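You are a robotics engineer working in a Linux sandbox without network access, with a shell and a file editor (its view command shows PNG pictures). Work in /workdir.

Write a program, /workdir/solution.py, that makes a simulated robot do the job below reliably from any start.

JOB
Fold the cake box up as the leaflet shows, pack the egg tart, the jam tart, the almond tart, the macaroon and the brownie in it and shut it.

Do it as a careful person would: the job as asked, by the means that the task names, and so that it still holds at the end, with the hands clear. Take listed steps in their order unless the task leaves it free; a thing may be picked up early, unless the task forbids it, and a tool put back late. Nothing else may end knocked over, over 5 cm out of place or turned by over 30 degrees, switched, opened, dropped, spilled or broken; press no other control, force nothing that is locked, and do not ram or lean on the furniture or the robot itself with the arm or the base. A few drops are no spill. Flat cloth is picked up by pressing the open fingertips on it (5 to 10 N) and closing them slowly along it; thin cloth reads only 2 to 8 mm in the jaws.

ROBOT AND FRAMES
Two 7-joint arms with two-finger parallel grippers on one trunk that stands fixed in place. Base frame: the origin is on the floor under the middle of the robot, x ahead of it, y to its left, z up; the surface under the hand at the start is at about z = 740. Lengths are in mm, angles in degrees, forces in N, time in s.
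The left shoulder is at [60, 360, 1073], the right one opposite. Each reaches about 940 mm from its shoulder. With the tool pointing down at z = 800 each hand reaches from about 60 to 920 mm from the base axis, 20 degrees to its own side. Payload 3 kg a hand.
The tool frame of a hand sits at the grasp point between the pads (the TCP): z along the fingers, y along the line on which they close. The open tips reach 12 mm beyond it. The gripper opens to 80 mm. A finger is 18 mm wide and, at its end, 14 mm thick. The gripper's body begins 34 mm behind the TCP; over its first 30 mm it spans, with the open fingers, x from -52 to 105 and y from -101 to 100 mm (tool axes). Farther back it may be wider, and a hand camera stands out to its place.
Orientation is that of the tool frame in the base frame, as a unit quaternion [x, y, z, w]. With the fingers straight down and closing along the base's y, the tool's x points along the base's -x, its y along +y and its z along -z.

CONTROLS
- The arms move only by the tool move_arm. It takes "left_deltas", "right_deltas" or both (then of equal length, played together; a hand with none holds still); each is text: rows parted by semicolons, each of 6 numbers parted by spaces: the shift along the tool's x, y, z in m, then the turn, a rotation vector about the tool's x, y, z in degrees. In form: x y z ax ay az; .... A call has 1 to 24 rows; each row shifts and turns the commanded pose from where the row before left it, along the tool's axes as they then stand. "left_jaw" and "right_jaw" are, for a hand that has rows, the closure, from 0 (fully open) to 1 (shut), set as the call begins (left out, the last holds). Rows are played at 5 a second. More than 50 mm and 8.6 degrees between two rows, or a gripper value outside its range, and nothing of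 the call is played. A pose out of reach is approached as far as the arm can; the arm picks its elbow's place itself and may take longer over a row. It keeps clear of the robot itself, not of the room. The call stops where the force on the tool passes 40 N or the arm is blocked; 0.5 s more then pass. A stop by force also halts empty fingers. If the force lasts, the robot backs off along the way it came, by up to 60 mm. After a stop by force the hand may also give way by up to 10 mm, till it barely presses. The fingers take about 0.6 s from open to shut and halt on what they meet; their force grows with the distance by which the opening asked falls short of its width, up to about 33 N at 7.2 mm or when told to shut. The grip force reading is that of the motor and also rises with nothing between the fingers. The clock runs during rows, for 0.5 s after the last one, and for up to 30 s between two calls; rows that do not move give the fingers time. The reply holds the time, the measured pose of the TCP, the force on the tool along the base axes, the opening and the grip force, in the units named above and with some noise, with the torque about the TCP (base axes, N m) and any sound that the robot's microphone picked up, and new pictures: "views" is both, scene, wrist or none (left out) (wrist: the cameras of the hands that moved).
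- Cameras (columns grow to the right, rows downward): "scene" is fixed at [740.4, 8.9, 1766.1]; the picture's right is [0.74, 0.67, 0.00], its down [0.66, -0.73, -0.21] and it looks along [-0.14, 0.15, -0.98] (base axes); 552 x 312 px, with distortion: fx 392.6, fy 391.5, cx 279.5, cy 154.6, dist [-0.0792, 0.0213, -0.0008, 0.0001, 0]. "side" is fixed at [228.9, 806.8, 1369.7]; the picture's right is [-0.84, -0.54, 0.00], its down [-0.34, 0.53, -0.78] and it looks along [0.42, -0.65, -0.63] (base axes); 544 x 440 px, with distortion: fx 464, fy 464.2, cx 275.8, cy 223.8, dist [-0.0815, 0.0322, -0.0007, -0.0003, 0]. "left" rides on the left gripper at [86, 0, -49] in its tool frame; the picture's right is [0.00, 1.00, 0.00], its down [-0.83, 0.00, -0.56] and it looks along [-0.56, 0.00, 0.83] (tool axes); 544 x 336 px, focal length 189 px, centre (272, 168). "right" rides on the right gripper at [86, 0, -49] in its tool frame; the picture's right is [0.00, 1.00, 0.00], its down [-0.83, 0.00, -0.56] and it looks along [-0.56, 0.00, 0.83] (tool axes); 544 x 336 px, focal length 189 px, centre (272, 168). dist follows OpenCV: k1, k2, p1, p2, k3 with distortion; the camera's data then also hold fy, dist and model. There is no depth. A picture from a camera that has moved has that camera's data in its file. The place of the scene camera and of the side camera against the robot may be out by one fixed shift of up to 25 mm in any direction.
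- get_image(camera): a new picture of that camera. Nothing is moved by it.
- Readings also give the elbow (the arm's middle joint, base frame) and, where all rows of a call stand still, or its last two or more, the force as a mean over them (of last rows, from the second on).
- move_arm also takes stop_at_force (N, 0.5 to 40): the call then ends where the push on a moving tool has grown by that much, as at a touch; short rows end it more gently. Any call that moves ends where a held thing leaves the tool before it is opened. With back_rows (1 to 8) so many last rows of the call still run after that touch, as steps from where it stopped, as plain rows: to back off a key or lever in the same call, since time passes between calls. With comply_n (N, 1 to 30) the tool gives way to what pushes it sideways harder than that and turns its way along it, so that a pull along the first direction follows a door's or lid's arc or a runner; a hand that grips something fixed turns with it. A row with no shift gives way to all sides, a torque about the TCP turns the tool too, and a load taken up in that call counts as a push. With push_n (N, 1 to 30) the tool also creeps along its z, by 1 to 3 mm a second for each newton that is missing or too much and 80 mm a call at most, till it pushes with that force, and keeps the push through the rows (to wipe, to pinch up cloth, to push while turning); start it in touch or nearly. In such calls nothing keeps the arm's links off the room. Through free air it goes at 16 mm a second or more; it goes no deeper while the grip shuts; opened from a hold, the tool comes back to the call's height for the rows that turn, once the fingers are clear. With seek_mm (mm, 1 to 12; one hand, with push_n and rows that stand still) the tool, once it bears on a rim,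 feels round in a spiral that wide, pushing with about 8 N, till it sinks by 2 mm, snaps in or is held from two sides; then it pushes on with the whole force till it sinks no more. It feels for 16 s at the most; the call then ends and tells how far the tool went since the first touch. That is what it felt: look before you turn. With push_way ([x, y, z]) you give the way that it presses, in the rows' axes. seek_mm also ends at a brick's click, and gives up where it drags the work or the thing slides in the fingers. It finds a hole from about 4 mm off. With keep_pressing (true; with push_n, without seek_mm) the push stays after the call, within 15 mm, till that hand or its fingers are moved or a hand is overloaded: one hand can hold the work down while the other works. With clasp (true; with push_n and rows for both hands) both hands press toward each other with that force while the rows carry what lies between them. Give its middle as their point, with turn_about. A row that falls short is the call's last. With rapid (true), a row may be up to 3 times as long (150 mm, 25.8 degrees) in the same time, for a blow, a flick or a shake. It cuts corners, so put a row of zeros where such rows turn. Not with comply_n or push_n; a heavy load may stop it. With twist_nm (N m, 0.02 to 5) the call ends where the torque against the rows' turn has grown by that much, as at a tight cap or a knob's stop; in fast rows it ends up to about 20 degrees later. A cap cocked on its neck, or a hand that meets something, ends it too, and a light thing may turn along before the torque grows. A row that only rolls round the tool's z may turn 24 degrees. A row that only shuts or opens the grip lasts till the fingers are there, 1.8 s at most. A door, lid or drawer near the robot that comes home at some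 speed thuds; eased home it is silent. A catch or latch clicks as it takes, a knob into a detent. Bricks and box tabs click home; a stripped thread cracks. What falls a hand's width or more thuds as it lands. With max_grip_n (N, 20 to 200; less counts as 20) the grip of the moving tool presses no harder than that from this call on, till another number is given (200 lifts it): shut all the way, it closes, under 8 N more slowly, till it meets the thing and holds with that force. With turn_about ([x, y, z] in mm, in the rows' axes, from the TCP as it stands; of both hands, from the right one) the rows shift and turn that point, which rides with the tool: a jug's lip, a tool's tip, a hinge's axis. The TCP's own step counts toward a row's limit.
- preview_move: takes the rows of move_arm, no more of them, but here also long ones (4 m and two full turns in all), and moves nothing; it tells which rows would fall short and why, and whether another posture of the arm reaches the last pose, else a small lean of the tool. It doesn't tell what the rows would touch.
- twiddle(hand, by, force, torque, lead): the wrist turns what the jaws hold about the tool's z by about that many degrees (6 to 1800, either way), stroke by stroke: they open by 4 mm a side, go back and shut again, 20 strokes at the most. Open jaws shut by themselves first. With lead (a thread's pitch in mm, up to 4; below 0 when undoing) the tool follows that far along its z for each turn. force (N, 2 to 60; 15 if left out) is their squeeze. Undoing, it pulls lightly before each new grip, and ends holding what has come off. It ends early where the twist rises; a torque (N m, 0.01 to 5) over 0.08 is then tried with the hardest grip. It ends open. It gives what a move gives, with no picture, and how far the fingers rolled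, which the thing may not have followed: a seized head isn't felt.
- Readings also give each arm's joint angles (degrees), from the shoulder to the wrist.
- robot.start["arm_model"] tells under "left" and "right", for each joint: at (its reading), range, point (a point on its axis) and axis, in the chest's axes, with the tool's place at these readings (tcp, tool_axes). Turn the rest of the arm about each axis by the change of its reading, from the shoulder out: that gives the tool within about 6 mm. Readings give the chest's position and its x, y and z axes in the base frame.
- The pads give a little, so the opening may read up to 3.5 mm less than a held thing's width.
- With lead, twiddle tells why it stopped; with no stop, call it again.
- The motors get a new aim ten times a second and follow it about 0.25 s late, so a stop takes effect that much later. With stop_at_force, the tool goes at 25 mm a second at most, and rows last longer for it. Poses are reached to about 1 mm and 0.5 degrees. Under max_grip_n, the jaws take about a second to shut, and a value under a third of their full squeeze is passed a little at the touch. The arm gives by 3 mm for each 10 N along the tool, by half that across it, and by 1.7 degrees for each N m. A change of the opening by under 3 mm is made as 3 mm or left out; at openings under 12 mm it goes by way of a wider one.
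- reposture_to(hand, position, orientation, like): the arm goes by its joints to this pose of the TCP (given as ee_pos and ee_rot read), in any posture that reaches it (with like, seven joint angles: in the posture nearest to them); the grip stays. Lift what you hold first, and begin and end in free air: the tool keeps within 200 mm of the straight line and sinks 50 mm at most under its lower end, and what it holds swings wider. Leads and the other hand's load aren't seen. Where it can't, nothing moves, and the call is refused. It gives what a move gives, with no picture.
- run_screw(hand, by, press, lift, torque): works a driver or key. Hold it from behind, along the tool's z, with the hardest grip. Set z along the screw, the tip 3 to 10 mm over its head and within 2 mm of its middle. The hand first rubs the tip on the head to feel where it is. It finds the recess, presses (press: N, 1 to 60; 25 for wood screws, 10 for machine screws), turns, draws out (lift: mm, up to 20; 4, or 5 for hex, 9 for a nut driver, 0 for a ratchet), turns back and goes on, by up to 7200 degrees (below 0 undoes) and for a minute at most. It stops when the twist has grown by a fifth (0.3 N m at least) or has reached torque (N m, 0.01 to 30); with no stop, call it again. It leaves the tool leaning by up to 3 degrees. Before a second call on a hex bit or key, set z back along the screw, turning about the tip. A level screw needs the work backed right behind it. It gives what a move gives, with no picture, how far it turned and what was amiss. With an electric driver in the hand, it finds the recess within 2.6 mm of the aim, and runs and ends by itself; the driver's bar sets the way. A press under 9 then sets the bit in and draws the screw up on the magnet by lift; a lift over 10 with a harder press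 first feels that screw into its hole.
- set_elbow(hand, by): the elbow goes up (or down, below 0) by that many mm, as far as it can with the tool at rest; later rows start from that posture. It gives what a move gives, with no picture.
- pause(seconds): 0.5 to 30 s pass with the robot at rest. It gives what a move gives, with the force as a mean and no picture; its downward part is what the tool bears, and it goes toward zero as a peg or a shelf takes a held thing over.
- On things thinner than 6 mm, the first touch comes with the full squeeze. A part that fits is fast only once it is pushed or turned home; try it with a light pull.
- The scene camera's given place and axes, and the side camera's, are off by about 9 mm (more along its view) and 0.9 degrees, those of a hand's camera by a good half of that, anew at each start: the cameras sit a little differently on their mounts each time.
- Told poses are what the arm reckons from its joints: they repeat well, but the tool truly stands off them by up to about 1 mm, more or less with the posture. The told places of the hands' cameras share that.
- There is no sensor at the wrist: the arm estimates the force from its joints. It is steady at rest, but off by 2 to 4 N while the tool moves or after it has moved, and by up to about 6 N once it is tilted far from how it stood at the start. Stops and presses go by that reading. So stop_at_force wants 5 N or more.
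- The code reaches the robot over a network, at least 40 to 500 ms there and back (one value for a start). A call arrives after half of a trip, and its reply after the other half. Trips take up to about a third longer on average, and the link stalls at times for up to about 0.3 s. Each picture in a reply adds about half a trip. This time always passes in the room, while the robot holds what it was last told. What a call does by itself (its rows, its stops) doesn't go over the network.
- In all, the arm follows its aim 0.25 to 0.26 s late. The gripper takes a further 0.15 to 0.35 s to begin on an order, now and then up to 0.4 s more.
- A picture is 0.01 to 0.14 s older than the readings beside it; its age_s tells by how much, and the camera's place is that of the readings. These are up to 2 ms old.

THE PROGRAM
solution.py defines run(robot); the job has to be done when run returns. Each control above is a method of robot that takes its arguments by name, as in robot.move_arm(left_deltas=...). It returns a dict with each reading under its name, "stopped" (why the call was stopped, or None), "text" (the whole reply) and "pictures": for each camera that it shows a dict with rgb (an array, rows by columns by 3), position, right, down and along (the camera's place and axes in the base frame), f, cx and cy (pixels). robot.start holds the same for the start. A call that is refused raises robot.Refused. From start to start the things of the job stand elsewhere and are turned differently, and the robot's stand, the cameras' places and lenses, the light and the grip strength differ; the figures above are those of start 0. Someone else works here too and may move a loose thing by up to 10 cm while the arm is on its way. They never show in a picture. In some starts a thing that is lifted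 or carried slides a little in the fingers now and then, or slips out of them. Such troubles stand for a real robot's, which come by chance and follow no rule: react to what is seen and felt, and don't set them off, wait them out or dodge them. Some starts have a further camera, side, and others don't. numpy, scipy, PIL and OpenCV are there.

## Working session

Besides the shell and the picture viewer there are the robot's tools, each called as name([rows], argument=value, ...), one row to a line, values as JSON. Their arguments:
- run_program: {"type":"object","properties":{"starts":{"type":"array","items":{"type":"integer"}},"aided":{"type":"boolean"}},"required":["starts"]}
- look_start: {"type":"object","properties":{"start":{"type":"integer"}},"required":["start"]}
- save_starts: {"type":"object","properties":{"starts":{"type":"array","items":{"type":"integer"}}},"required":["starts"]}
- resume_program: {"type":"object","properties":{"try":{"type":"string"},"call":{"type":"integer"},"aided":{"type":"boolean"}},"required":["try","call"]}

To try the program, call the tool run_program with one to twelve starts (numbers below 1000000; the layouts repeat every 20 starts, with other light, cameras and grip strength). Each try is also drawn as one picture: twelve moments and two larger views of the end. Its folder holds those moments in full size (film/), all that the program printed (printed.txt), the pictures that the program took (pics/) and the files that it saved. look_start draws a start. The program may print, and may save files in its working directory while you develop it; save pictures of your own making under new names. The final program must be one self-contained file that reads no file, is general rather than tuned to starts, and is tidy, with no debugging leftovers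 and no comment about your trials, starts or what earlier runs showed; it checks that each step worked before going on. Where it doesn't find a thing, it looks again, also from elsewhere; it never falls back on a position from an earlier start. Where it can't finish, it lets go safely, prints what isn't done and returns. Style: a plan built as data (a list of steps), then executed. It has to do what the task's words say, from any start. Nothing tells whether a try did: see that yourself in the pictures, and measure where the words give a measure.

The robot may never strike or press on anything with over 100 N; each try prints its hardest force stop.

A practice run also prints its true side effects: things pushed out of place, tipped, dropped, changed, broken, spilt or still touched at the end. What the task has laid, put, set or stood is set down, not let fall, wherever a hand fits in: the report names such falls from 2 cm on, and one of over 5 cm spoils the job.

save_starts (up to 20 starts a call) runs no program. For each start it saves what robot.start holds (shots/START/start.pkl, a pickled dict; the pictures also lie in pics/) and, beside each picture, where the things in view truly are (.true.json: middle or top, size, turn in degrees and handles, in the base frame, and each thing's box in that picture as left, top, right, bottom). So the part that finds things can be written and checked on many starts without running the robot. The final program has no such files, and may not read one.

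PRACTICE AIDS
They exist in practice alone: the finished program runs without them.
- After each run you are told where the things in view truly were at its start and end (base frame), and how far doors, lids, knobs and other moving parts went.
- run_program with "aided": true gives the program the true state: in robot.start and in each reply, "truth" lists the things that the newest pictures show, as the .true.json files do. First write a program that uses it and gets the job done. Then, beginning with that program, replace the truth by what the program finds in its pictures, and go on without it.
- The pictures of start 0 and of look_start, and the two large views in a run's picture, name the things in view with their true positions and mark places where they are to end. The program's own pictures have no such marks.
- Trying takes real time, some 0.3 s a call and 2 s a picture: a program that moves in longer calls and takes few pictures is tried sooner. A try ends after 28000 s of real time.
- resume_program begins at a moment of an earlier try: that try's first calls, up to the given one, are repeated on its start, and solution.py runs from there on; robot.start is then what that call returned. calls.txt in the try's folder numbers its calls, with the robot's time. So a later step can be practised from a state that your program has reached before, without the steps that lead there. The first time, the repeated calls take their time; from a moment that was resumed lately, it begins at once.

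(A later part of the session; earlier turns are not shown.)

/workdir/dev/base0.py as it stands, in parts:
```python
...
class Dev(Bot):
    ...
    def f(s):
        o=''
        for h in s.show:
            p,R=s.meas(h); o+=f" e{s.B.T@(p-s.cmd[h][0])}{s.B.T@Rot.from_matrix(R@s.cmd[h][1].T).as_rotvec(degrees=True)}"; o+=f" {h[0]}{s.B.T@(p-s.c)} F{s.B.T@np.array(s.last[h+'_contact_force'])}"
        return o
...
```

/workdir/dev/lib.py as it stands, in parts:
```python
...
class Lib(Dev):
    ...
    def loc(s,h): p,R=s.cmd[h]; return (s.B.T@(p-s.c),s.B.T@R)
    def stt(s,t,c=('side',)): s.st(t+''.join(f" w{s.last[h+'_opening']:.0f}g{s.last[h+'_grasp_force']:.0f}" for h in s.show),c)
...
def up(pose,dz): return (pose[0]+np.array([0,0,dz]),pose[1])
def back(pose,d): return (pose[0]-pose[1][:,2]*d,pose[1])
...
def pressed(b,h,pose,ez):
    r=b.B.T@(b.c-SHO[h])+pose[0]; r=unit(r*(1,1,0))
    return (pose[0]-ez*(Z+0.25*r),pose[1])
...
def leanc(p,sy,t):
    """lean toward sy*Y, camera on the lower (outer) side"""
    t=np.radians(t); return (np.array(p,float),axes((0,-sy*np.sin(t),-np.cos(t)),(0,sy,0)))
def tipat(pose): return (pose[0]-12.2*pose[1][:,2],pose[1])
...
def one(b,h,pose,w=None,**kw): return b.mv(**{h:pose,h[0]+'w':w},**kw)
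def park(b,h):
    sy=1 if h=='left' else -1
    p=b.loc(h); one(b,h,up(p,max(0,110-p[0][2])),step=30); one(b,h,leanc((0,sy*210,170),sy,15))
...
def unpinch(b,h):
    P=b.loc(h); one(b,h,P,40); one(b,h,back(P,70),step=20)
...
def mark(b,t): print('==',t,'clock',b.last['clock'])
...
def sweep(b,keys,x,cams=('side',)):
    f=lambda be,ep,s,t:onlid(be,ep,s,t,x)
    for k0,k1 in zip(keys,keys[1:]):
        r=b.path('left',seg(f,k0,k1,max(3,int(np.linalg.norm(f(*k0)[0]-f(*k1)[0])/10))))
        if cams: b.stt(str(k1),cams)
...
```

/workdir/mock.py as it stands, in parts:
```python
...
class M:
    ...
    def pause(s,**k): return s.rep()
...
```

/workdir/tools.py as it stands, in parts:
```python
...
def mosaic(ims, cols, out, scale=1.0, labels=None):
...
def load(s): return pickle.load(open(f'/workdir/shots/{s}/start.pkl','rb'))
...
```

resume_program(try="035_start10", call=446, aided=true)

```text
start 10: the program ran to its end; ended at 750 s after 62 calls; force stops 0; side effects: none; picture: runs/036_start10/film.png
truly, at the start (base frame, mm): cake box middle [660.0, 58.0, 741.0], turned 0.0 degrees; egg tart middle [615.0, -188.0, 761.0], turned -90.0 degrees; cake box inside top [660.0, 60.0, 743.0], turned 0.0 degrees; jam tart middle [615.0, -272.0, 761.0], turned -86.0 degrees; almond tart middle [700.0, -188.0, 761.0], turned -82.0 degrees; macaroon middle [700.0, -272.0, 762.0], turned -78.0 degrees; brownie middle [785.0, -230.0, 761.0], turned -74.0 degrees; brown pastry board middle [700.0, -230.0, 745.0], turned -90.0 degrees; cake box back wall middle [661.0, 174.0, 741.0], turned to -0.0 degrees (shut 90.0, open 0.0); cake box left back ear middle [551.0, 175.0, 741.0], turned to 0.0 degrees (shut 90.0, open 0.0); cake box lid middle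 [662.0, 285.0, 741.0], turned to 0.0 degrees (shut 90.0, open 0.0); cake box right back ear middle [772.0, 173.0, 741.0], turned to 0.0 degrees (shut 90.0, open 0.0); cake box left lid wing middle [561.0, 289.0, 741.0], turned to 0.0 degrees (shut 90.0, open 0.0); red napkin middle [668.0, -627.0, 768.0], its own corners [[647.0, -597.0, 741.0], [666.0, -751.0, 741.0], [764.0, -563.0, 767.0], [682.0, -478.0, 749.0]], 21% lying open; cake box left side middle [550.0, 59.0, 741.0], turned to 0.0 degrees (shut 90.0, open 0.0); cake box right lid wing middle [763.0, 287.0, 741.0], turned to 0.0 degrees (shut 90.0, open 0.0)
truly, at the end (base frame, mm): cake box middle [603.0, 108.0, 741.0], turned 0.0 degrees; egg tart middle [615.0, -188.0, 761.0], turned -90.0 degrees; cake box inside top [603.0, 110.0, 743.0], turned 0.0 degrees; jam tart middle [615.0, -272.0, 761.0], turned -86.0 degrees; almond tart middle [700.0, -188.0, 761.0], turned -82.0 degrees; macaroon middle [700.0, -272.0, 762.0], turned -78.0 degrees; brownie middle [785.0, -230.0, 761.0], turned -74.0 degrees; cake box wall top middle [603.0, 20.0, 790.0], turned to 81.4 degrees (shut 90.0, open 0.0); cake box front wall middle [603.0, 17.0, 766.0], turned to 89.5 degrees (shut 90.0, open 0.0); cake box inner wall middle [603.0, 24.0, 767.0], turned to 97.7 degrees (shut 90.0, open 0.0); cake box left side middle [517.0, 108.0, 766.0], turned to 90.2 degrees (shut 90.0, open 0.0); cake box right side middle [690.0, 109.0, 766.0], turned to 88.6 degrees (shut 90.0, open 0.0); brown pastry board middle [700.0, -230.0, 745.0], turned -90.0 degrees; cake box left back ear middle [543.0, 199.0, 765.0], turned to 85.3 degrees (shut 90.0, open 0.0); cake box right back ear middle [663.0, 201.0, 766.0], turned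 to 81.5 degrees (shut 90.0, open 0.0); cake box back wall middle [603.0, 224.0, 742.0], turned to 2.3 degrees (shut 90.0, open 0.0)
truly, parts that move: cake box back wall turns from 90 (shut) to 0 (open) degrees: -0 at the start, -4.9 to 63.5 on the way, 2.3 at the end; cake box left back ear turns from 90 (shut) to 0 (open) degrees: 0 at the start, 0 to 88 on the way, 85.3 at the end; cake box lid turns from 90 (shut) to 0 (open) degrees: 0 at the start, 0 to 24.8 on the way, 6.5 at the end; cake box right back ear turns from 90 (shut) to 0 (open) degrees: 0 at the start, 0 to 83.7 on the way, 81.5 at the end; cake box left lid wing turns from 90 (shut) to 0 (open) degrees: 0 at the start, 0 to 166.2 on the way, 95.7 at the end; cake box left side turns from 90 (shut) to 0 (open) degrees: 0 at the start, 0 to 91.6 on the way, 90.2 at the end; cake box right lid wing turns from 90 (shut) to 0 (open) degrees: 0 at the start, 0 to 166.2 on the way, 96.4 at the end; cake box inner wall turns from 90 (shut) to 0 (open) degrees: 97.7 at the start, 97.7 to 97.7 on the way, 97.7 at the end
.0
(35, 65, 140, 68) w0g31 | [603.0, 109.0, 742.0] 0.0 0 LS=90 WT=81 FW=90 LB=85 LW=96 LID=6 FL=101 RW=96 BW=2 |  e[-0.5 -0.1  0.2][0.1 0.3 0.1] l[-30.5 208.7 157.3] F[ 1.3 -1.6 -1. ]
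(55, 95, 90, 70) w0g30 | [603.0, 109.0, 742.0] 0.0 0 LS=90 IW=98 WT=81 FW=90 LB=85 BW=2 RB=82 LW=96 LID=6 |  e[-0.9 -0.5  0.3][0.1 0.  0. ] l[-30.9 126.2 135.3] F[ 2.8 -0.4 -0.1]
(72, 112, 45, 62) w0g30 | [603.0, 109.0, 742.0] 0.0 0 LS=90 LB=85 BW=2 IW=98 WT=81 FW=90 RB=82 LW=96 LID=6 |  e[ 0.  -0.6 -0.2][-0.1 -0.1 -0.1] l[-30.  102.1  95.3] F[ 3.   0.  -0.7]
(84, 125, 30, 55) w0g31 | [603.0, 109.0, 742.0] 0.0 0 LS=90 LB=85 BW=2 RB=82 IW=98 WT=81 FW=90 LW=96 LID=6 RS=89 |  e[-0.5 -0.1 -0.2][-0.2 -0.   0.1] l[-30.5  90.6  81.5] F[ 2.3 -1.7 -0.6]
(88, 140, 40, 45) w0g30 | [603.0, 109.0, 742.0] 0.0 0 LS=90 LB=85 BW=2 RB=82 WT=81 FW=90 RS=89 LW=96 LID=6 RW=96 |  e[-0.4 -0.5  0. ][ 0.   0.4 -0.1] l[-30.4  72.3  85.6] F[ 2.4 -0.4 -1.3]
released w0g31 | [603.0, 108.0, 741.0] 0.0 0 LB=85 BW=2 RB=82 LS=90 RS=89 WT=81 LW=96 LID=6 IW=98 FW=90 |  e[-0.1 -0.5 -0.1][ 0.   0.4 -0.1] l[-30.1  72.3  85.5] F[ 1.3 -1.6 -1.6]
== released clock 723.6
(90, 155, 60, 35) w0g31 | [603.0, 108.0, 741.0] 0.0 0 LB=85 LS=90 BW=2 RB=82 RS=89 WT=81 IW=98 FW=90 LW=96 |  e[-0.4  0.3  0.3][ 0.  -0.1  0.1] l[-30.4  45.9  87.9] F[ 2.  -0.1 -1.5]
(90, 167, 80, 25) w0g31 | [603.0, 108.0, 741.0] 0.0 0 LS=90 LB=85 WT=81 IW=98 BW=2 RB=82 FW=90 RS=89 LW=96 |  e[0.1 0.4 0.3][0.3 0.3 0.2] l[-29.9  20.1  82.1] F[ 1.5  0.2 -1.3]
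(90, 174, 100, 20) w0g31 | [603.0, 108.0, 741.0] 0.0 0 LS=90 WT=81 FW=90 LB=85 RS=89 RB=82 BW=2 LID=6 |  e[ 0.2 -0.1 -0.4][-0.1 -0.1  0.2] l[-29.8  -3.3  74.7] F[ 1.4  0.  -1. ]
(90, 178, 120, 15) w0g31 | [603.0, 108.0, 741.0] 0.0 0 WT=81 LS=90 FW=90 LB=85 RS=89 RB=82 BW=2 LID=6 |  e[0.1 0.3 0.2][-0.1 -0.1  0.3] l[-29.9 -24.6  69.2] F[ 0.3  0.7 -0.5]
(90, 180, 140, 15) w0g31 | [603.0, 108.0, 741.0] 0.0 0 WT=81 IW=98 FW=90 LS=90 RS=89 LB=85 RB=82 BW=2 |  e[-0.2  0.   0.2][0.1 0.4 0.2] l[-30.2 -45.1  65.3] F[ 0.6  0.8 -0.4]
pressed w0g31 | [603.0, 108.0, 741.0] 0.0 0 WT=81 IW=98 FW=90 LS=90 RS=89 LB=85 RB=82 BW=2 |  e[-0.4  0.1  0.2][0.1 0.4 0.2] l[-30.4 -45.   61.3] F[ 0.8  0.1 -0.4]
off w0g31 | [603.0, 108.0, 741.0] 0.0 0 WT=81 IW=98 FW=90 LS=90 RS=89 LB=85 RB=82 BW=2 |  e[-0.1 -0.4 -0.2][0.  0.4 0.3] l[-30.1 -45.5  79.9] F[ 0.5 -1.2 -0.7]
end w0g31 | [603.0, 108.0, 741.0] 0.0 0 WT=81 FW=90 IW=98 LS=90 RS=89 LB=85 RB=82 BW=2 |  e[ 0.1 -0.1 -0. ][0.  0.4 0.3] l[-29.9 -45.2 215.1] F[ 0.7 -0.9 -1.2]
```

```bash
cd /workdir; head -10 runs/036_start10/printed.txt | cut -c1-200; python3 -c "
from tools import *
import glob
fs=sorted(glob.glob('runs/036_start10/pics/*.png'))
fs=[f for f in fs if 'left' in f][:1]+[f for f in fs if 'side' in f][1:9]
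mosaic([cv2.imread(f) for f in fs],3,'tmp/a.png',0.9,[f[-12:] for f in fs])
"
```

```text
pre w0g31 | [603.0, 109.0, 790.0] 0.0 0 LS=90 FL=101 WT=81 FW=90 LB=85 LID=4 LW=96 RW=96 |  e[-0.6 -0.9  0.2][-0.1 -0.1 -0. ] l[-30.6 342.7  49.2] F[ 2.6 -1.8 -0.3]
down w0g30 | [603.0, 109.0, 742.0] 0.0 0 LS=90 FL=101 LID=6 LW=96 WT=81 FW=90 LB=85 RW=96 BW=4 |  e[-0.4 -0.   0.1][ 0.1 -0.1  0. ] l[-30.4 305.3  16.9] F[ 1.6 -0.8 -2.5]
(22, 35, 152, 55) w0g31 | [603.0, 109.0, 742.0] 0.0 0 LS=90 FL=101 LID=13 LW=96 WT=81 FW=90 LB=85 RW=96 BW=22 |  e[-1.1 -0.6  0.5][0.2 0.3 0. ] l[-31.1 276.1 105.6] F[ 2.4 -1.1 -2. ]
(38, 68, 148, 62) w0g31 | [603.0, 109.0, 742.0] 0.0 0 LS=90 FL=101 LID=20 LW=96 IW=98 WT=81 FW=90 LB=87 RW=96 |  e[-0.7 -0.2  0.4][0.  0.2 0.1] l[-30.7 203.3 171.3] F[ 1.9  0.3 -1.2]
(50, 92, 140, 70) w0g30 | [603.0, 108.0, 742.0] 0.0 0 LS=90 FL=101 LID=25 LW=96 IW=98 WT=81 FW=90 LB=88 RW=96 BW=64 |  e[ 0.  -0.8  0.3][ 0.2  0.4 -0.1] l[-30.  132.6 182.8] F[ 3.2 -0.5 -1.4]
rest w0g31 | [603.0, 109.0, 742.0] 0.0 0 LS=90 FL=101 WT=81 FW=90 LB=85 LW=96 LID=7 BW=2 RW=96 RS=89 |  e[-0.7 -1.2  0.6][-0.1  0.   0. ] l[-30.7 306.  145.2] F[ 2.7 -1.9 -0.8]
== reraised clock 705.0
(35, 65, 140, 68) w0g31 | [603.0, 109.0, 742.0] 0.0 0 LS=90 WT=81 FW=90 LB=85 LW=96 LID=6 FL=101 RW=96 BW=2 |  e[-0.5 -0.1  0.2][0.1 0.3 0.1] l[-30.5 208.7 157.3] F[ 1.3 -1.6 -1. ]
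(55, 95, 90, 70) w0g30 | [603.0, 109.0, 742.0] 0.0 0 LS=90 IW=98 WT=81 FW=90 LB=85 BW=2 RB=82 LW=96 LID=6 |  e[-0.9 -0.5  0.3][0.1 0.  0. ] l[-30.9 126.2 135.3] F[ 2.8 -0.4 -0.1]
(72, 112, 45, 62) w0g30 | [603.0, 109.0, 742.0] 0.0 0 LS=90 LB=85 BW=2 IW=98 WT=81 FW=90 RB=82 LW=96 LID=6 |  e[ 0.  -0.6 -0.2][-0.1 -0.1 -0.1] l[-30.  102.1  95.3] F[ 3.   0.  -0.7]
```

View /workdir/tmp/a.png

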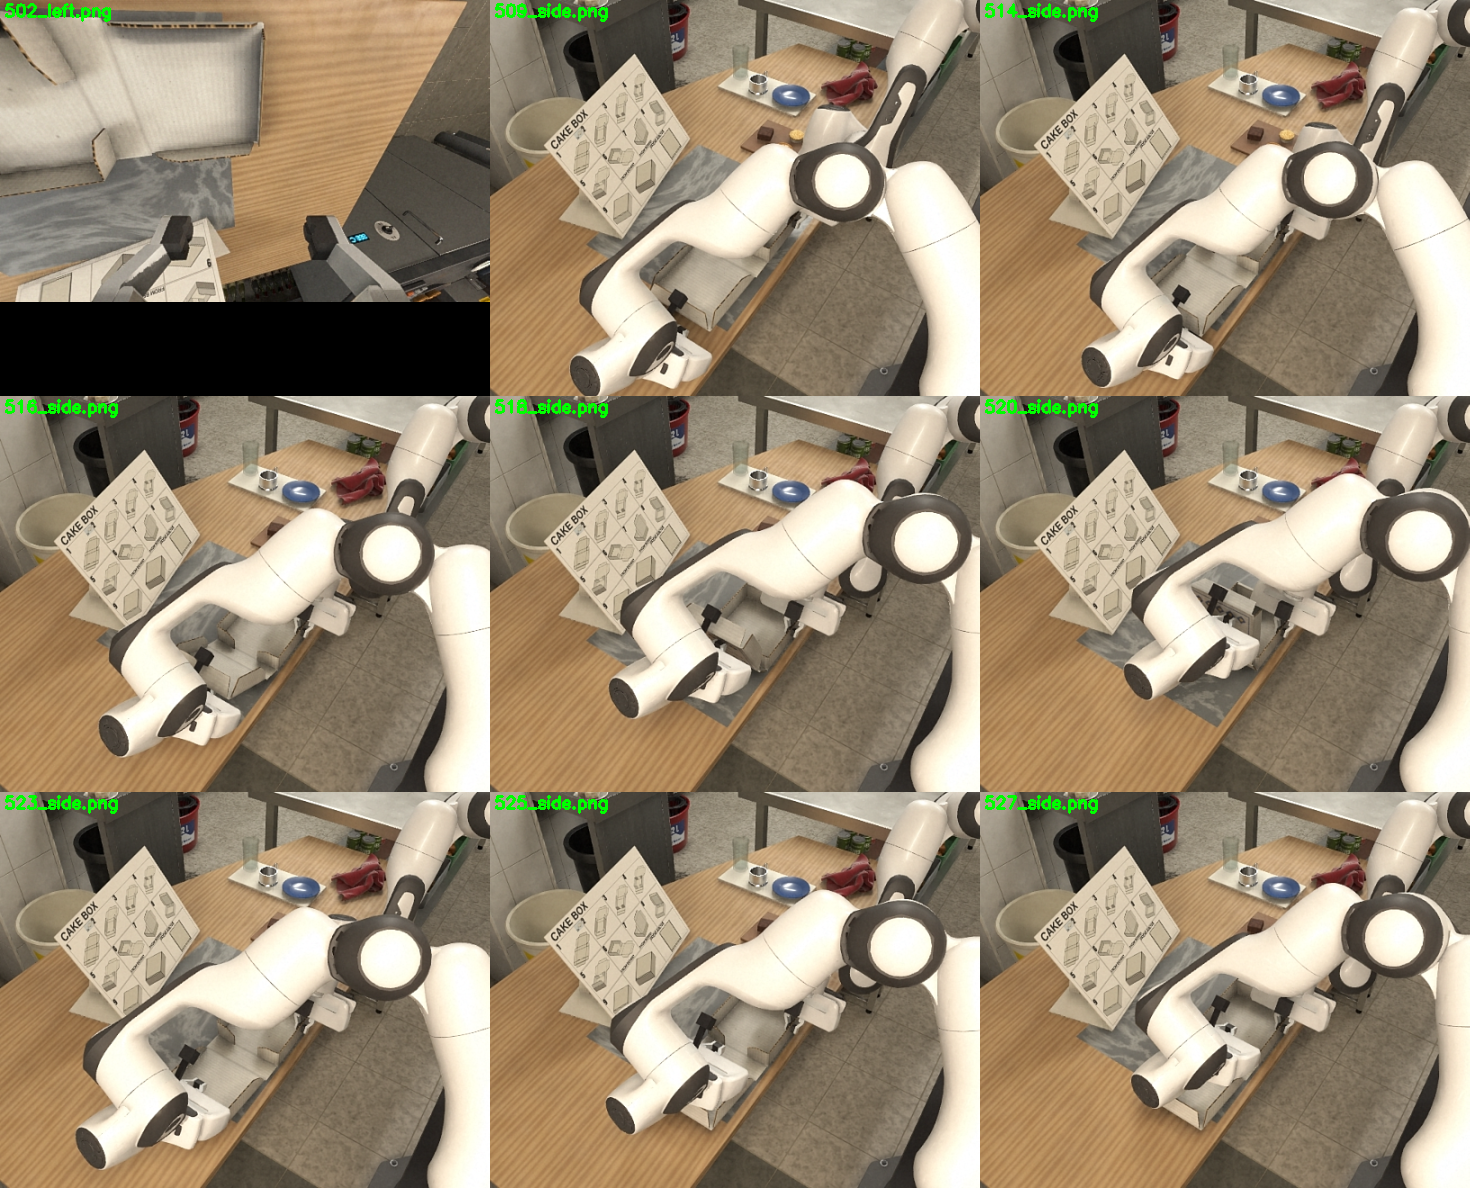

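```bash
cd /workdir; sed -n '447,466p' runs/036_start10/calls.txt; cat > dev/e25.py <<'E'
def run(robot):
    b=Lib(robot); b.show=('left',); p=b.loc('right'); P=(np.array((p[0][0],p[0][1],41.)),p[1]); one(b,'right',up(P,-6),0); xf=-30
    sweep(b,[(3,5,155,50),(22,35,152,55),(48,68,148,62),(64,89,135,70)],xf,())
    sweep(b,[(64,89,135,70),(78,108,110,68),(88,125,90,58),(90,140,90,45)],xf)
    unpinch(b,'right'); park(b,'right'); b.stt('released',('side','right')); mark(b,'released')
    sweep(b,[(90,140,90,45),(90,155,100,35),(90,167,110,25),(90,174,120,20),(90,178,130,15),(90,180,140,15)],xf,('side','right'))
    P=b.loc('left'); one(b,'left',up(P,-4),step=2); b.stt('pressed',('side','right')); one(b,'left',up(P,15),step=3); b.stt('off',('side','right')); one(b,'left',up(P,150)); robot.pause(seconds=5); b.stt('end',('side','right','left'))
E
./mk e25 606 109
```

```text
447 673.5 s get_image
448 674.7 s move_arm
449 676.9 s move_arm
450 681.7 s move_arm
451 683.8 s move_arm
452 684.0 s get_image
453 684.5 s get_image
454 686.8 s move_arm
455 689.4 s move_arm
456 690.9 s move_arm
457 691.2 s get_image
458 693.9 s move_arm
459 694.2 s get_image
460 697.0 s move_arm
461 697.3 s get_image
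462 699.7 s move_arm
463 700.0 s get_image
464 702.2 s move_arm
465 705.0 s move_arm
466 705.2 s get_image
mock ok 19 calls
```

resume_program(try="036_start10", call=457, aided=true)

```text
start 10: the program ran to its end; ended at 740 s after 43 calls; force stops 0; side effects: tart box lid is still touched; picture: runs/037_start10/film.png
truly, at the start (base frame, mm): cake box middle [660.0, 58.0, 741.0], turned 0.0 degrees; egg tart middle [615.0, -188.0, 761.0], turned -90.0 degrees; cake box inside top [660.0, 60.0, 743.0], turned 0.0 degrees; jam tart middle [615.0, -272.0, 761.0], turned -86.0 degrees; almond tart middle [700.0, -188.0, 761.0], turned -82.0 degrees; macaroon middle [700.0, -272.0, 762.0], turned -78.0 degrees; brownie middle [785.0, -230.0, 761.0], turned -74.0 degrees; brown pastry board middle [700.0, -230.0, 745.0], turned -90.0 degrees; cake box back wall middle [661.0, 174.0, 741.0], turned to -0.0 degrees (shut 90.0, open 0.0); cake box left back ear middle [551.0, 175.0, 741.0], turned to 0.0 degrees (shut 90.0, open 0.0); cake box lid middle [662.0, 285.0, 741.0], turned to 0.0 degrees (shut 90.0, open 0.0); cake box right back ear middle [772.0, 173.0, 741.0], turned to 0.0 degrees (shut 90.0, open 0.0); cake box left lid wing middle [561.0, 289.0, 741.0], turned to 0.0 degrees (shut 90.0, open 0.0); red napkin middle [668.0, -627.0, 768.0], its own corners [[647.0, -597.0, 741.0], [666.0, -751.0, 741.0], [764.0, -563.0, 767.0], [682.0, -478.0, 749.0]], 21% lying open; cake box left side middle [550.0, 59.0, 741.0], turned to 0.0 degrees (shut 90.0, open 0.0); cake box right lid wing middle [763.0, 287.0, 741.0], turned to 0.0 degrees (shut 90.0, open 0.0)
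truly, at the end (base frame, mm): cake box middle [622.0, -24.0, 741.0], turned 11.0 degrees; egg tart middle [615.0, -188.0, 761.0], turned -90.0 degrees; cake box inside top [622.0, -22.0, 743.0], turned 11.0 degrees; jam tart middle [615.0, -272.0, 761.0], turned -86.0 degrees; almond tart middle [700.0, -188.0, 761.0], turned -82.0 degrees; macaroon middle [700.0, -272.0, 762.0], turned -78.0 degrees; brownie middle [785.0, -230.0, 761.0], turned -74.0 degrees; cake box lid flap middle [611.0, 35.0, 945.0], turned to 91.7 degrees (shut 90.0, open 0.0); cake box lid middle [604.0, 73.0, 866.0], turned to 46.8 degrees (shut 90.0, open 0.0); cake box left lid wing middle [529.0, 40.0, 865.0], turned to 95.7 degrees (shut 90.0, open 0.0); cake box wall top middle [639.0, -111.0, 790.0], turned to 81.4 degrees (shut 90.0, open 0.0); cake box right lid wing middle [686.0, 70.0, 865.0], turned to 96.4 degrees (shut 90.0, open 0.0); cake box inner wall middle [638.0, -107.0, 767.0], turned to 97.7 degrees (shut 90.0, open 0.0); cake box front wall middle [640.0, -114.0, 766.0], turned to 89.5 degrees (shut 90.0, open 0.0); cake box left side middle [537.0, -40.0, 766.0], turned to 89.9 degrees (shut 90.0, open 0.0); cake box left back ear middle [547.0, 53.0, 766.0], turned to 87.4 degrees (shut 90.0, open 0.0)
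truly, parts that move: cake box back wall turns from 90 (shut) to 0 (open) degrees: -0 at the start, -0 to 90.7 on the way, 84.8 at the end; cake box left back ear turns from 90 (shut) to 0 (open) degrees: 0 at the start, 0 to 93.2 on the way, 87.4 at the end; cake box lid turns from 90 (shut) to 0 (open) degrees: 0 at the start, 0 to 75.6 on the way, 46.8 at the end; cake box right back ear turns from 90 (shut) to 0 (open) degrees: 0 at the start, 0 to 92.8 on the way, 89.1 at the end; cake box left lid wing turns from 90 (shut) to 0 (open) degrees: 0 at the start, 0 to 98 on the way, 95.7 at the end; cake box left side turns from 90 (shut) to 0 (open) degrees: 0 at the start, 0 to 90.1 on the way, 89.9 at the end; cake box right lid wing turns from 90 (shut) to 0 (open) degrees: 0 at the start, 0 to 96.5 on the way, 96.4 at the end; cake box inner wall turns from 90 (shut) to 0 (open) degrees: 97.7 at the start, 97.7 to 97.7 on the way, 97.7 at the end
(78, 108, 110, 68) w0g31 | [603.0, 108.0, 742.0] 0.0 0 LS=90 LID=26 LW=96 FL=101 WT=81 FW=90 LB=89 RW=96 BW=80 |  e[ 0.5 -0.1  0.6][-0.1  0.4  0. ] l[-29.5  80.9 158.9] F[ 2.7  0.1 -1.5]
(88, 125, 90, 58) w0g30 | [603.0, 108.0, 742.0] 0.0 0 LS=90 LID=32 LW=96 FL=101 WT=81 FW=90 RW=96 LB=90 BW=90 |  e[0.8 0.9 0.7][0.2 0.2 0.1] l[-29.2  54.6 131.5] F[ 3.7 -0.8  1.6]
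(90, 140, 90, 45) w0g30 | [605.0, 104.0, 741.0] -1.0 0 LS=90 LID=38 LW=96 FL=101 WT=81 FW=90 LB=93 RW=96 BW=91 RB=93 |  e[ 2.7  8.4 10.3][-0.3  0.   0.4] l[-27.3  41.3 128. ] F[ 0.8 14.  23.1]
released w0g30 | [622.0, 24.0, 741.0] 8.0 0 LID=25 LW=96 BW=70 LB=88 FL=84 RW=96 WT=81 RB=88 FW=90 |  e[0.4 0.1 0.7][ 0.1  0.3 -0. ] l[-29.6  33.  118.4] F[ 2.2  0.  -0.4]
== released clock 713.1
(90, 155, 100, 35) w0g30 | [620.0, 20.0, 741.0] 7.0 0 LID=31 LW=96 LB=89 BW=77 RB=88 RW=96 WT=81 FL=92 LS=90 |  e[ 1.  -0.1  0.7][ 0.   0.2 -0.1] l[-29.    9.3 105.2] F[ 2.   0.8 -1.1]
(90, 167, 110, 25) w0g30 | [620.0, 18.0, 741.0] 8.0 0 LID=30 LB=90 BW=90 LW=96 FL=92 RB=90 LS=90 WT=81 RW=96 |  e[ 0.5 -0.1  1.1][-0.1  0.2 -0.1] l[-29.5  -9.7  89.7] F[1.4 0.1 0.2]
(90, 174, 120, 20) w0g30 | [619.0, 16.0, 741.0] 8.0 0 LB=90 BW=90 LID=56 FL=92 LW=96 LS=90 RB=90 WT=81 RW=96 |  e[ 0.4 -0.4  1.4][-0.2  0.2  0.1] l[-29.6 -23.5  78.6] F[1.3 0.2 1.9]
(90, 178, 130, 15) w0g30 | [619.0, 10.0, 741.0] 8.0 0 LB=90 BW=90 LID=72 LW=96 FL=92 LS=90 RB=90 WT=81 RW=96 |  e[0.2 0.2 1.4][-0.2  0.3  0.3] l[-29.8 -34.7  70.7] F[1.7 2.5 2.2]
(90, 180, 140, 15) w0g30 | [619.0, 2.0, 741.0] 8.0 0 LB=90 BW=90 LID=76 LW=96 LS=90 FL=92 RB=90 WT=81 RW=96 |  e[1.1 1.5 3.6][-0.1  0.   0.3] l[-28.9 -43.6  68.7] F[-0.5  3.6  8.5]
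pressed w0g30 | [620.0, 2.0, 741.0] 8.0 0 LB=90 BW=91 LID=76 LW=96 LS=90 FL=92 RB=90 WT=81 RW=96 |  e[1.1 1.3 7.5][-0.1  0.   0.3] l[-28.9 -43.8  68.6] F[-3.5  4.5 18.1]
off w0g31 | [621.0, -8.0, 741.0] 8.0 0 FL=92 LB=89 BW=85 LID=61 LW=96 LS=90 RB=89 WT=81 RW=96 |  e[0.6 0.4 0.3][-0.2  0.3  0.2] l[-29.4 -44.7  80.4] F[ 0.9 -0.4 -1.1]
end w0g31 | [622.0, -24.0, 741.0] 11.0 0 FL=92 LID=47 LW=96 WT=81 RW=96 IW=98 FW=90 LS=90 LB=87 |  e[ 0.9 -0.6 -0.1][-0.2  0.3  0.2] l[-29.1 -45.7 215. ] F[ 0.7 -1.  -2. ]
```

```bash
cd /workdir
cat > dev/e25.py <<'E'
def run(robot):
    b=Lib(robot); b.show=('left',); xf=-30
    unpinch(b,'right'); park(b,'right'); Q=tipat(leanc((xf+10,-93.5-8.5,38),-1,28))
    one(b,'right',(Q[0]+(0,-15,50),Q[1]),70); one(b,'right',(Q[0]+(0,-15,0),Q[1])); one(b,'right',Q,step=4)
    sweep(b,[(3,5,155,50),(22,35,152,55),(48,68,148,62),(64,89,135,70)],xf)
    sweep(b,[(64,89,135,70),(80,108,120,68),(90,125,110,58),(90,140,110,50),(90,155,110,45),(90,164,110,40)],xf)
    mark(b,'164')
    sweep(b,[(90,164,110,40),(90,169,110,40),(90,174,110,40),(90,178,110,40),(90,180,110,40)],xf,('side','left'))
    P=b.loc('left'); one(b,'left',up(P,-4),step=2); b.stt('pressed',('side','left')); one(b,'left',up(P,10),step=3); b.stt('off',('side','left'))
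    one(b,'left',up(P,30),step=3); b.stt('off',('side','left'))
E
./mk e25 606 109
```

```text
mock ok 22 calls
```

resume_program(try="036_start10", call=457, aided=true)

```text
start 10: the program ran to its end; ended at 740 s after 45 calls; force stops 1, the hardest at 44 N; side effects: tart box lid is still touched; tart box flap is still touched; tart box left side is still touched; picture: runs/038_start10/film.png
truly, at the start (base frame, mm): cake box middle [660.0, 58.0, 741.0], turned 0.0 degrees; egg tart middle [615.0, -188.0, 761.0], turned -90.0 degrees; cake box inside top [660.0, 60.0, 743.0], turned 0.0 degrees; jam tart middle [615.0, -272.0, 761.0], turned -86.0 degrees; almond tart middle [700.0, -188.0, 761.0], turned -82.0 degrees; macaroon middle [700.0, -272.0, 762.0], turned -78.0 degrees; brownie middle [785.0, -230.0, 761.0], turned -74.0 degrees; brown pastry board middle [700.0, -230.0, 745.0], turned -90.0 degrees; cake box back wall middle [661.0, 174.0, 741.0], turned to -0.0 degrees (shut 90.0, open 0.0); cake box left back ear middle [551.0, 175.0, 741.0], turned to 0.0 degrees (shut 90.0, open 0.0); cake box lid middle [662.0, 285.0, 741.0], turned to 0.0 degrees (shut 90.0, open 0.0); cake box right back ear middle [772.0, 173.0, 741.0], turned to 0.0 degrees (shut 90.0, open 0.0); cake box left lid wing middle [561.0, 289.0, 741.0], turned to 0.0 degrees (shut 90.0, open 0.0); red napkin middle [668.0, -627.0, 768.0], its own corners [[647.0, -597.0, 741.0], [666.0, -751.0, 741.0], [764.0, -563.0, 767.0], [682.0, -478.0, 749.0]], 21% lying open; cake box left side middle [550.0, 59.0, 741.0], turned to 0.0 degrees (shut 90.0, open 0.0); cake box right lid wing middle [763.0, 287.0, 741.0], turned to 0.0 degrees (shut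 90.0, open 0.0)
truly, at the end (base frame, mm): cake box middle [609.0, 49.0, 821.0], turned -1.0 degrees; egg tart middle [615.0, -188.0, 761.0], turned -90.0 degrees; cake box inside top [609.0, 48.0, 824.0], turned -1.0 degrees; jam tart middle [615.0, -272.0, 761.0], turned -86.0 degrees; almond tart middle [700.0, -188.0, 761.0], turned -82.0 degrees; macaroon middle [700.0, -272.0, 762.0], turned -78.0 degrees; brownie middle [785.0, -230.0, 761.0], turned -74.0 degrees; cake box inner wall middle [608.0, -14.0, 759.0], turned to 97.1 degrees (shut 90.0, open 0.0); cake box front wall middle [608.0, -16.0, 752.0], turned to 89.5 degrees (shut 90.0, open 0.0); cake box wall top middle [608.0, -36.0, 767.0], turned to 82.0 degrees (shut 90.0, open 0.0); cake box left side middle [522.0, 29.0, 833.0], turned to 89.6 degrees (shut 90.0, open 0.0); cake box left back ear middle [549.0, 71.0, 911.0], turned to 88.7 degrees (shut 90.0, open 0.0); cake box right front ear middle [666.0, -16.0, 756.0], turned to 89.9 degrees (shut 90.0, open 0.0); cake box back wall middle [609.0, 75.0, 918.0], turned to 77.1 degrees (shut 90.0, open 0.0); cake box right side middle [696.0, 26.0, 833.0], turned to 88.7 degrees (shut 90.0, open 0.0); cake box lid middle [607.0, 0.0, 999.0], turned to -7.1 degrees (shut 90.0, open 0.0)
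truly, parts that move: cake box back wall turns from 90 (shut) to 0 (open) degrees: -0 at the start, -0 to 92.2 on the way, 77.1 at the end; cake box left back ear turns from 90 (shut) to 0 (open) degrees: 0 at the start, 0 to 145.2 on the way, 88.7 at the end; cake box lid turns from 90 (shut) to 0 (open) degrees: 0 at the start, -26.6 to 15.9 on the way, -7.1 at the end; cake box right back ear turns from 90 (shut) to 0 (open) degrees: 0 at the start, 0 to 141.3 on the way, 88.5 at the end; cake box left lid wing turns from 90 (shut) to 0 (open) degrees: 0 at the start, 0 to 95.7 on the way, 95.6 at the end; cake box left side turns from 90 (shut) to 0 (open) degrees: 0 at the start, 0 to 90.1 on the way, 89.6 at the end; cake box right lid wing turns from 90 (shut) to 0 (open) degrees: 0 at the start, 0 to 96.5 on the way, 96.3 at the end; cake box lid flap turns from 90 (shut) to 0 (open) degrees: 100.6 at the start, 100.6 to 100.6 on the way, 100.6 at the end
.3 176.8] F[ 3.   0.1 -0.6]
(64, 89, 135, 70) w0g31 | [603.0, 118.0, 789.0] 0.0 30 WT=81 FW=90 IW=98 LID=16 LW=96 BW=34 LB=86 RW=96 RB=83 |  e[ 0.9 -0.1  0.1][0.1 0.5 0.1] l[-29.1 131.2 183.8] F[ 2.5  0.6 -1.6]
(80, 108, 120, 68) w0g31 | [603.0, 109.0, 827.0] 1.0 52 WT=82 BW=19 FW=90 LB=86 RB=82 LS=90 LID=10 LW=96 RS=89 |  e[ 0.6 -0.1  0.2][-0.   0.1 -0. ] l[-29.4  76.2 168.3] F[ 3.   0.2 -1. ]
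(90, 125, 110, 58) w0g30 | [604.0, 89.0, 821.0] 0.0 62 WT=82 FW=90 BW=19 LB=86 RB=82 LS=90 RS=89 LID=10 LW=96 |  e[ 0.6 -0.6  0.6][0.  0.  0.3] l[-29.4  40.  147.8] F[ 2.2 -0.6 -0.4]
(90, 140, 110, 50) w0g31 | [604.0, 75.0, 827.0] 0.0 71 WT=82 FW=90 LB=86 BW=19 LS=90 RB=82 RS=89 LID=10 LW=96 |  e[0.4 0.5 0.2][-0.1  0.2  0.2] l[-29.6  19.2 130.6] F[ 1.5 -1.3 -0.4]
(90, 155, 110, 45) w0g30 | [605.0, 77.0, 827.0] 0.0 70 WT=82 FW=90 LB=88 LS=90 BW=58 RB=87 RS=89 LID=11 LW=96 |  e[0.4 0.4 0.2][0.  0.3 0.1] l[-29.6   3.  109. ] F[ 2.  -0.5  1.5]
(90, 164, 110, 40) w0g32 | [605.0, 74.0, 826.0] 0.0 69 WT=82 FW=90 LS=90 LB=89 BW=81 RB=89 RS=89 LID=-15 LW=96 RW=96 |  e[1.3 1.4 2.6][-0.6  0.2  0.3] l[-28.7  -3.4  96.7] F[2.4 1.  4. ]
== 164 clock 722.1
(90, 169, 110, 40) w0g31 | [605.0, 75.0, 826.0] 0.0 68 WT=82 FW=90 LS=90 LB=90 BW=90 RB=90 RS=89 LID=-27 LW=96 IW=97 LF=90 RF=90 |  e[1.  1.1 2.9][-0.9  0.1  0.2] l[-29.   -6.2  88.5] F[3.5 0.2 5.8]
(90, 174, 110, 40) w0g31 | [605.0, 76.0, 826.0] 0.0 68 WT=82 IW=97 FW=90 LF=90 LS=90 RF=90 LB=112 BW=91 RB=112 |  e[1.9 2.4 9.4][-2.4 -0.3  0.3] l[-28.1  -6.8  86.2] F[-0.2  3.6 19.8]
(90, 178, 110, 40) w0g30 | [605.0, 76.0, 825.0] 0.0 67 WT=82 IW=97 FW=90 LF=90 LS=90 RF=90 LB=122 BW=92 RB=122 |  e[ 2.6  2.2 14. ][-3.4 -0.7  0.2] l[-27.4  -7.9  83.7] F[-1.5  4.8 29.9]
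(90, 180, 110, 40) w0g31 | [605.0, 77.0, 825.0] 0.0 67 WT=82 IW=97 FW=90 LF=90 LS=90 LB=145 RF=90 BW=92 RB=141 |  e[ 3.   3.1 16.1][-3.8 -0.9  0.3] l[-27.   -7.4  82.2] F[-1.7  6.3 35.3]
STOP stopped in row 2 (left hand): the force on the tool passed its limit at 44 N (the readings
pressed w0g2 | [608.0, 50.0, 816.0] 0.0 56 IW=97 FW=90 LF=90 WT=82 LS=90 LB=89 RF=90 BW=82 RS=89 RB=89 |  e[0. 0. 0.][0. 0. 0.] l[-26.3  -8.8  80.9] F[ 0.6  0.2 -0.9]
off w0g0 | [609.0, 49.0, 817.0] 0.0 56 IW=97 FW=90 WT=82 LS=90 RF=90 LB=90 BW=90 RS=89 RB=90 |  e[1.4 3.9 3.5][-0.   0.2  0.5] l[-28.6  -6.6  79.6] F[4.4 3.8 5.6]
off w0g0 | [609.0, 49.0, 821.0] -1.0 61 IW=97 FW=90 WT=82 LS=90 LB=89 RF=90 BW=77 RS=89 RB=88 |  e[-0.1  1.3  0.5][0.9 0.2 0.2] l[-30.1  -9.2  96.6] F[ 2.8  0.6 -1.9]
```

```bash
cd /workdir; cat >> dev/lib.py <<'E'
def holdtop(b,x=-20,t=25):
    l=np.radians(t); Q=tipat(leanc((x,-88.5+9*np.cos(l),51.5+9*np.sin(l)),-1,t))
    one(b,'right',up(Q,60),60); one(b,'right',up(Q,6),step=15); one(b,'right',pressed(b,'right',Q,7),step=3); return Q
E
cat > dev/e25.py <<'E'
def run(robot):
    b=Lib(robot); b.show=('left','right'); xf=-30
    unpinch(b,'right'); Q=holdtop(b); b.stt('held')
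    sweep(b,[(3,5,155,50),(22,35,152,55),(48,68,148,62),(64,89,135,70)],xf)
    if b.T['cake box']['tilt']>3: return
    sweep(b,[(64,89,135,70),(80,108,120,68),(90,125,110,58),(90,140,110,50),(90,158,110,45)],xf)
    if b.T['cake box']['tilt']>3: return
    one(b,'right',up(Q,5),step=3); one(b,'right',back(up(Q,5),120),step=20); b.show=('left',); b.stt('released'); mark(b,'158')
    sweep(b,[(90,158,110,45),(90,167,110,40),(90,173,110,40),(90,178,110,40),(90,180,110,40)],xf,('side','right'))
    P=b.loc('left'); one(b,'left',up(P,-4),step=2); b.stt('pressed',('side','right')); one(b,'left',up(P,10),step=3); b.stt('off',('side','right'))
    one(b,'left',up(P,30),step=3); b.stt('off',('side','right'))
E
./mk e25 606 109
```

```text
mock ok 21 calls
```

resume_program(try="036_start10", call=457, aided=true)

```text
start 10: the program ran to its end; ended at 740 s after 45 calls; force stops 0; side effects: tart box lid is still touched; picture: runs/039_start10/film.png
truly, at the start (base frame, mm): cake box middle [660.0, 58.0, 741.0], turned 0.0 degrees; egg tart middle [615.0, -188.0, 761.0], turned -90.0 degrees; cake box inside top [660.0, 60.0, 743.0], turned 0.0 degrees; jam tart middle [615.0, -272.0, 761.0], turned -86.0 degrees; almond tart middle [700.0, -188.0, 761.0], turned -82.0 degrees; macaroon middle [700.0, -272.0, 762.0], turned -78.0 degrees; brownie middle [785.0, -230.0, 761.0], turned -74.0 degrees; brown pastry board middle [700.0, -230.0, 745.0], turned -90.0 degrees; cake box back wall middle [661.0, 174.0, 741.0], turned to -0.0 degrees (shut 90.0, open 0.0); cake box left back ear middle [551.0, 175.0, 741.0], turned to 0.0 degrees (shut 90.0, open 0.0); cake box lid middle [662.0, 285.0, 741.0], turned to 0.0 degrees (shut 90.0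, open 0.0); cake box right back ear middle [772.0, 173.0, 741.0], turned to 0.0 degrees (shut 90.0, open 0.0); cake box left lid wing middle [561.0, 289.0, 741.0], turned to 0.0 degrees (shut 90.0, open 0.0); red napkin middle [668.0, -627.0, 768.0], its own corners [[647.0, -597.0, 741.0], [666.0, -751.0, 741.0], [764.0, -563.0, 767.0], [682.0, -478.0, 749.0]], 21% lying open; cake box left side middle [550.0, 59.0, 741.0], turned to 0.0 degrees (shut 90.0, open 0.0); cake box right lid wing middle [763.0, 287.0, 741.0], turned to 0.0 degrees (shut 90.0, open 0.0)
truly, at the end (base frame, mm): cake box middle [603.0, 98.0, 741.0], turned 1.0 degrees; egg tart middle [615.0, -188.0, 761.0], turned -90.0 degrees; jam tart middle [615.0, -272.0, 761.0], turned -86.0 degrees; almond tart middle [700.0, -188.0, 761.0], turned -82.0 degrees; macaroon middle [700.0, -272.0, 762.0], turned -78.0 degrees; brownie middle [785.0, -230.0, 761.0], turned -74.0 degrees; cake box lid middle [603.0, 111.0, 816.0], turned to 76.7 degrees (shut 90.0, open 0.0); cake box left lid wing middle [523.0, 101.0, 799.0], turned to 95.7 degrees (shut 90.0, open 0.0); cake box lid flap middle [604.0, 26.0, 823.0], turned to 100.4 degrees (shut 90.0, open 0.0); cake box left side middle [517.0, 96.0, 766.0], turned to 90.1 degrees (shut 90.0, open 0.0); cake box wall top middle [605.0, 10.0, 790.0], turned to 87.5 degrees (shut 90.0, open 0.0); cake box inner wall middle [604.0, 13.0, 766.0], turned to 91.7 degrees (shut 90.0, open 0.0); cake box right lid wing middle [683.0, 104.0, 799.0], turned to 96.4 degrees (shut 90.0, open 0.0); cake box back wall middle [601.0, 191.0, 766.0], turned to 85.6 degrees (shut 90.0, open 0.0); cake box front wall middle [605.0, 6.0, 766.0], turned to 89.4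 degrees (shut 90.0, open 0.0); cake box right side middle [690.0, 100.0, 766.0], turned to 89.4 degrees (shut 90.0, open 0.0)
truly, parts that move: cake box back wall turns from 90 (shut) to 0 (open) degrees: -0 at the start, -0 to 90.5 on the way, 85.6 at the end; cake box left back ear turns from 90 (shut) to 0 (open) degrees: 0 at the start, 0 to 90.1 on the way, 89.3 at the end; cake box lid turns from 90 (shut) to 0 (open) degrees: 0 at the start, 0 to 91.8 on the way, 76.7 at the end; cake box right back ear turns from 90 (shut) to 0 (open) degrees: 0 at the start, 0 to 0 on the way, 0 at the end; cake box left lid wing turns from 90 (shut) to 0 (open) degrees: 0 at the start, 0 to 95.7 on the way, 95.7 at the end; cake box left side turns from 90 (shut) to 0 (open) degrees: 0 at the start, 0 to 90.1 on the way, 90.1 at the end; cake box right lid wing turns from 90 (shut) to 0 (open) degrees: 0 at the start, 0 to 96.5 on the way, 96.4 at the end; cake box lid flap turns from 90 (shut) to 0 (open) degrees: 100.6 at the start, 100.4 to 145.2 on the way, 100.4 at the end
, 109.0, 742.0] 0.0 0 WT=82 IW=97 FW=90 LID=26 FL=101 LW=96 LS=90 RW=96 RS=89 |  e[ 0.5 -0.1 -0.1][-0.3  0.5 -0.1] l[-29.5  76.2 168. ] F[ 3.4 -0.1 -0.4] e[1.4 0.5 6.6][-0.1 -0.1  0.1] r[-20. -86.  66.] F[-2.6  0.9 20.3]
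(90, 125, 110, 58) w0g31 w60g0 | [603.0, 109.0, 742.0] 0.0 0 WT=82 LID=34 IW=97 FW=90 LW=96 FL=101 LS=90 RW=96 LB=90 |  e[0.3 0.2 1. ][ 0.2 -0.  -0.2] l[-29.7  40.8 148.2] F[3.4 0.2 0. ] e[1.4 0.4 6.6][-0.1 -0.1  0.1] r[-20.  -86.1  66. ] F[-2.4  1.3 19.7]
(90, 140, 110, 50) w0g31 w60g0 | [603.0, 109.0, 741.0] 0.0 0 WT=83 LID=47 IW=96 FW=90 LW=96 FL=101 LS=90 RW=96 LB=90 |  e[0.3 1.7 2.2][0.2 0.2 0.2] l[-29.7  20.4 132.6] F[2.3 2.9 2. ] e[1.4 0.4 6.5][-0.1 -0.1  0.1] r[-20.  -86.1  65.9] F[-2.3  1.  19.7]
(90, 158, 110, 45) w0g31 w60g0 | [603.0, 109.0, 741.0] 0.0 0 WT=86 LID=60 IW=93 FW=89 LW=96 FL=145 LS=90 RW=96 LB=90 BW=90 |  e[ 0.5  5.5 10.1][-0.   0.1  0.1] l[-29.5   5.7 114.1] F[-7.4 11.7 25.2] e[1.5 0.1 6.3][ 0.4 -0.1  0.1] r[-19.9 -86.4  65.7] F[-1.4  0.9 18.3]
released w0g30 | [603.0, 108.0, 741.0] 0.0 0 LID=67 LW=96 FL=101 LS=90 WT=88 RW=96 LB=90 IW=92 BW=90 FW=89 |  e[ 0.  -0.   0.4][-0.1  0.1 -0.1] l[-30.    0.2 104.4] F[ 2.  -0.6 -0.1]
== 158 clock 721.6
(90, 167, 110, 40) w0g30 | [603.0, 107.0, 741.0] 0.0 0 LID=76 LW=96 FL=101 LS=90 WT=88 FW=89 LB=90 RW=96 BW=90 RS=89 |  e[ 0.3 -0.   0.4][ 0.1  0.5 -0.1] l[-29.7  -6.4  89.4] F[ 1.3 -1.  -0.8]
(90, 173, 110, 40) w0g31 | [603.0, 107.0, 741.0] 0.0 0 LID=82 LW=96 LS=90 FL=100 WT=88 FW=89 LB=90 BW=90 RW=96 RS=89 |  e[0.2 0.6 0.6][ 0.1  0.5 -0.1] l[-29.8  -8.3  79.2] F[ 1.8 -2.1  0.5]
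(90, 178, 110, 40) w0g30 | [603.0, 106.0, 741.0] 0.0 0 LID=87 LW=96 LS=90 FL=100 WT=88 FW=89 LB=90 BW=90 RW=96 RS=89 |  e[ 0.4 -0.4  0.6][-0.   0.3 -0. ] l[-29.6 -10.5  70.3] F[ 2.6 -1.1 -0.2]
(90, 180, 110, 40) w0g30 | [603.0, 106.0, 741.0] 0.0 0 LID=90 LW=96 LS=90 FL=100 WT=88 FW=89 LB=90 BW=90 RW=96 RS=89 |  e[0.4 0.1 0.1][-0.   0.5 -0.1] l[-29.6 -10.4  66.2] F[ 1.8 -1.3  0.9]
pressed w0g31 | [603.0, 106.0, 741.0] 0.0 0 LID=92 LW=96 LS=90 FL=100 WT=88 FW=89 LB=90 BW=90 RW=96 RS=89 |  e[0.2 0.1 0.5][-0.   0.5 -0.1] l[-29.8 -10.4  62.6] F[ 1.  -1.2  0.5]
off w0g30 | [602.0, 105.0, 741.0] 0.0 0 LID=84 LW=96 LS=90 FL=100 WT=88 FW=89 LB=90 BW=90 RW=96 RS=89 |  e[-0.1 -0.1 -0.2][ 0.1  0.5 -0.1] l[-30.1 -10.6  75.9] F[ 1.6 -0.2 -1.8]
off w0g31 | [603.0, 98.0, 741.0] 1.0 0 LID=77 LW=96 FL=100 LS=90 WT=88 IW=92 LB=89 RW=96 BW=86 FW=89 |  e[0.7 0.3 0.2][ 0.1  0.4 -0.1] l[-29.3 -10.2  96.3] F[ 2.3  0.  -1.3]
```

```bash
cd /workdir; grep -n NOTE runs/039_start10/printed.txt | cut -c1-200; python3 -c "
from tools import *
import glob
fs=sorted(glob.glob('runs/039_start10/pics/*.png')); print([f[-12:] for f in fs])
fs=[f for f in fs if 'side' in f][7:11]+[f for f in fs if 'right' in f][-7:-2]
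mosaic([cv2.imread(f) for f in fs],3,'tmp/a.png',0.9,[f[-12:] for f in fs])
p=load(0)['pictures']['side']
"; python3 -c "
import cv2
from tools import *
im=cv2.imread('runs/032_start10/pics/302_side.png')[50:290,50:240]
cv2.imwrite('tmp/b.png',cv2.resize(im,None,fx=4,fy=4,interpolation=cv2.INTER_CUBIC))"
```

```text
['516_side.png', '517_side.png', '523_side.png', '525_side.png', '527_side.png', '529_side.png', '531_side.png', '533_side.png', '535_side.png', '537_side.png', '540_side.png', '542_side.png', '43_right.png', '545_side.png', '46_right.png', '549_side.png', '50_right.png', '552_side.png', '53_right.png', '555_side.png', '56_right.png', '558_side.png', '59_right.png', '561_side.png', '62_right.png']
```

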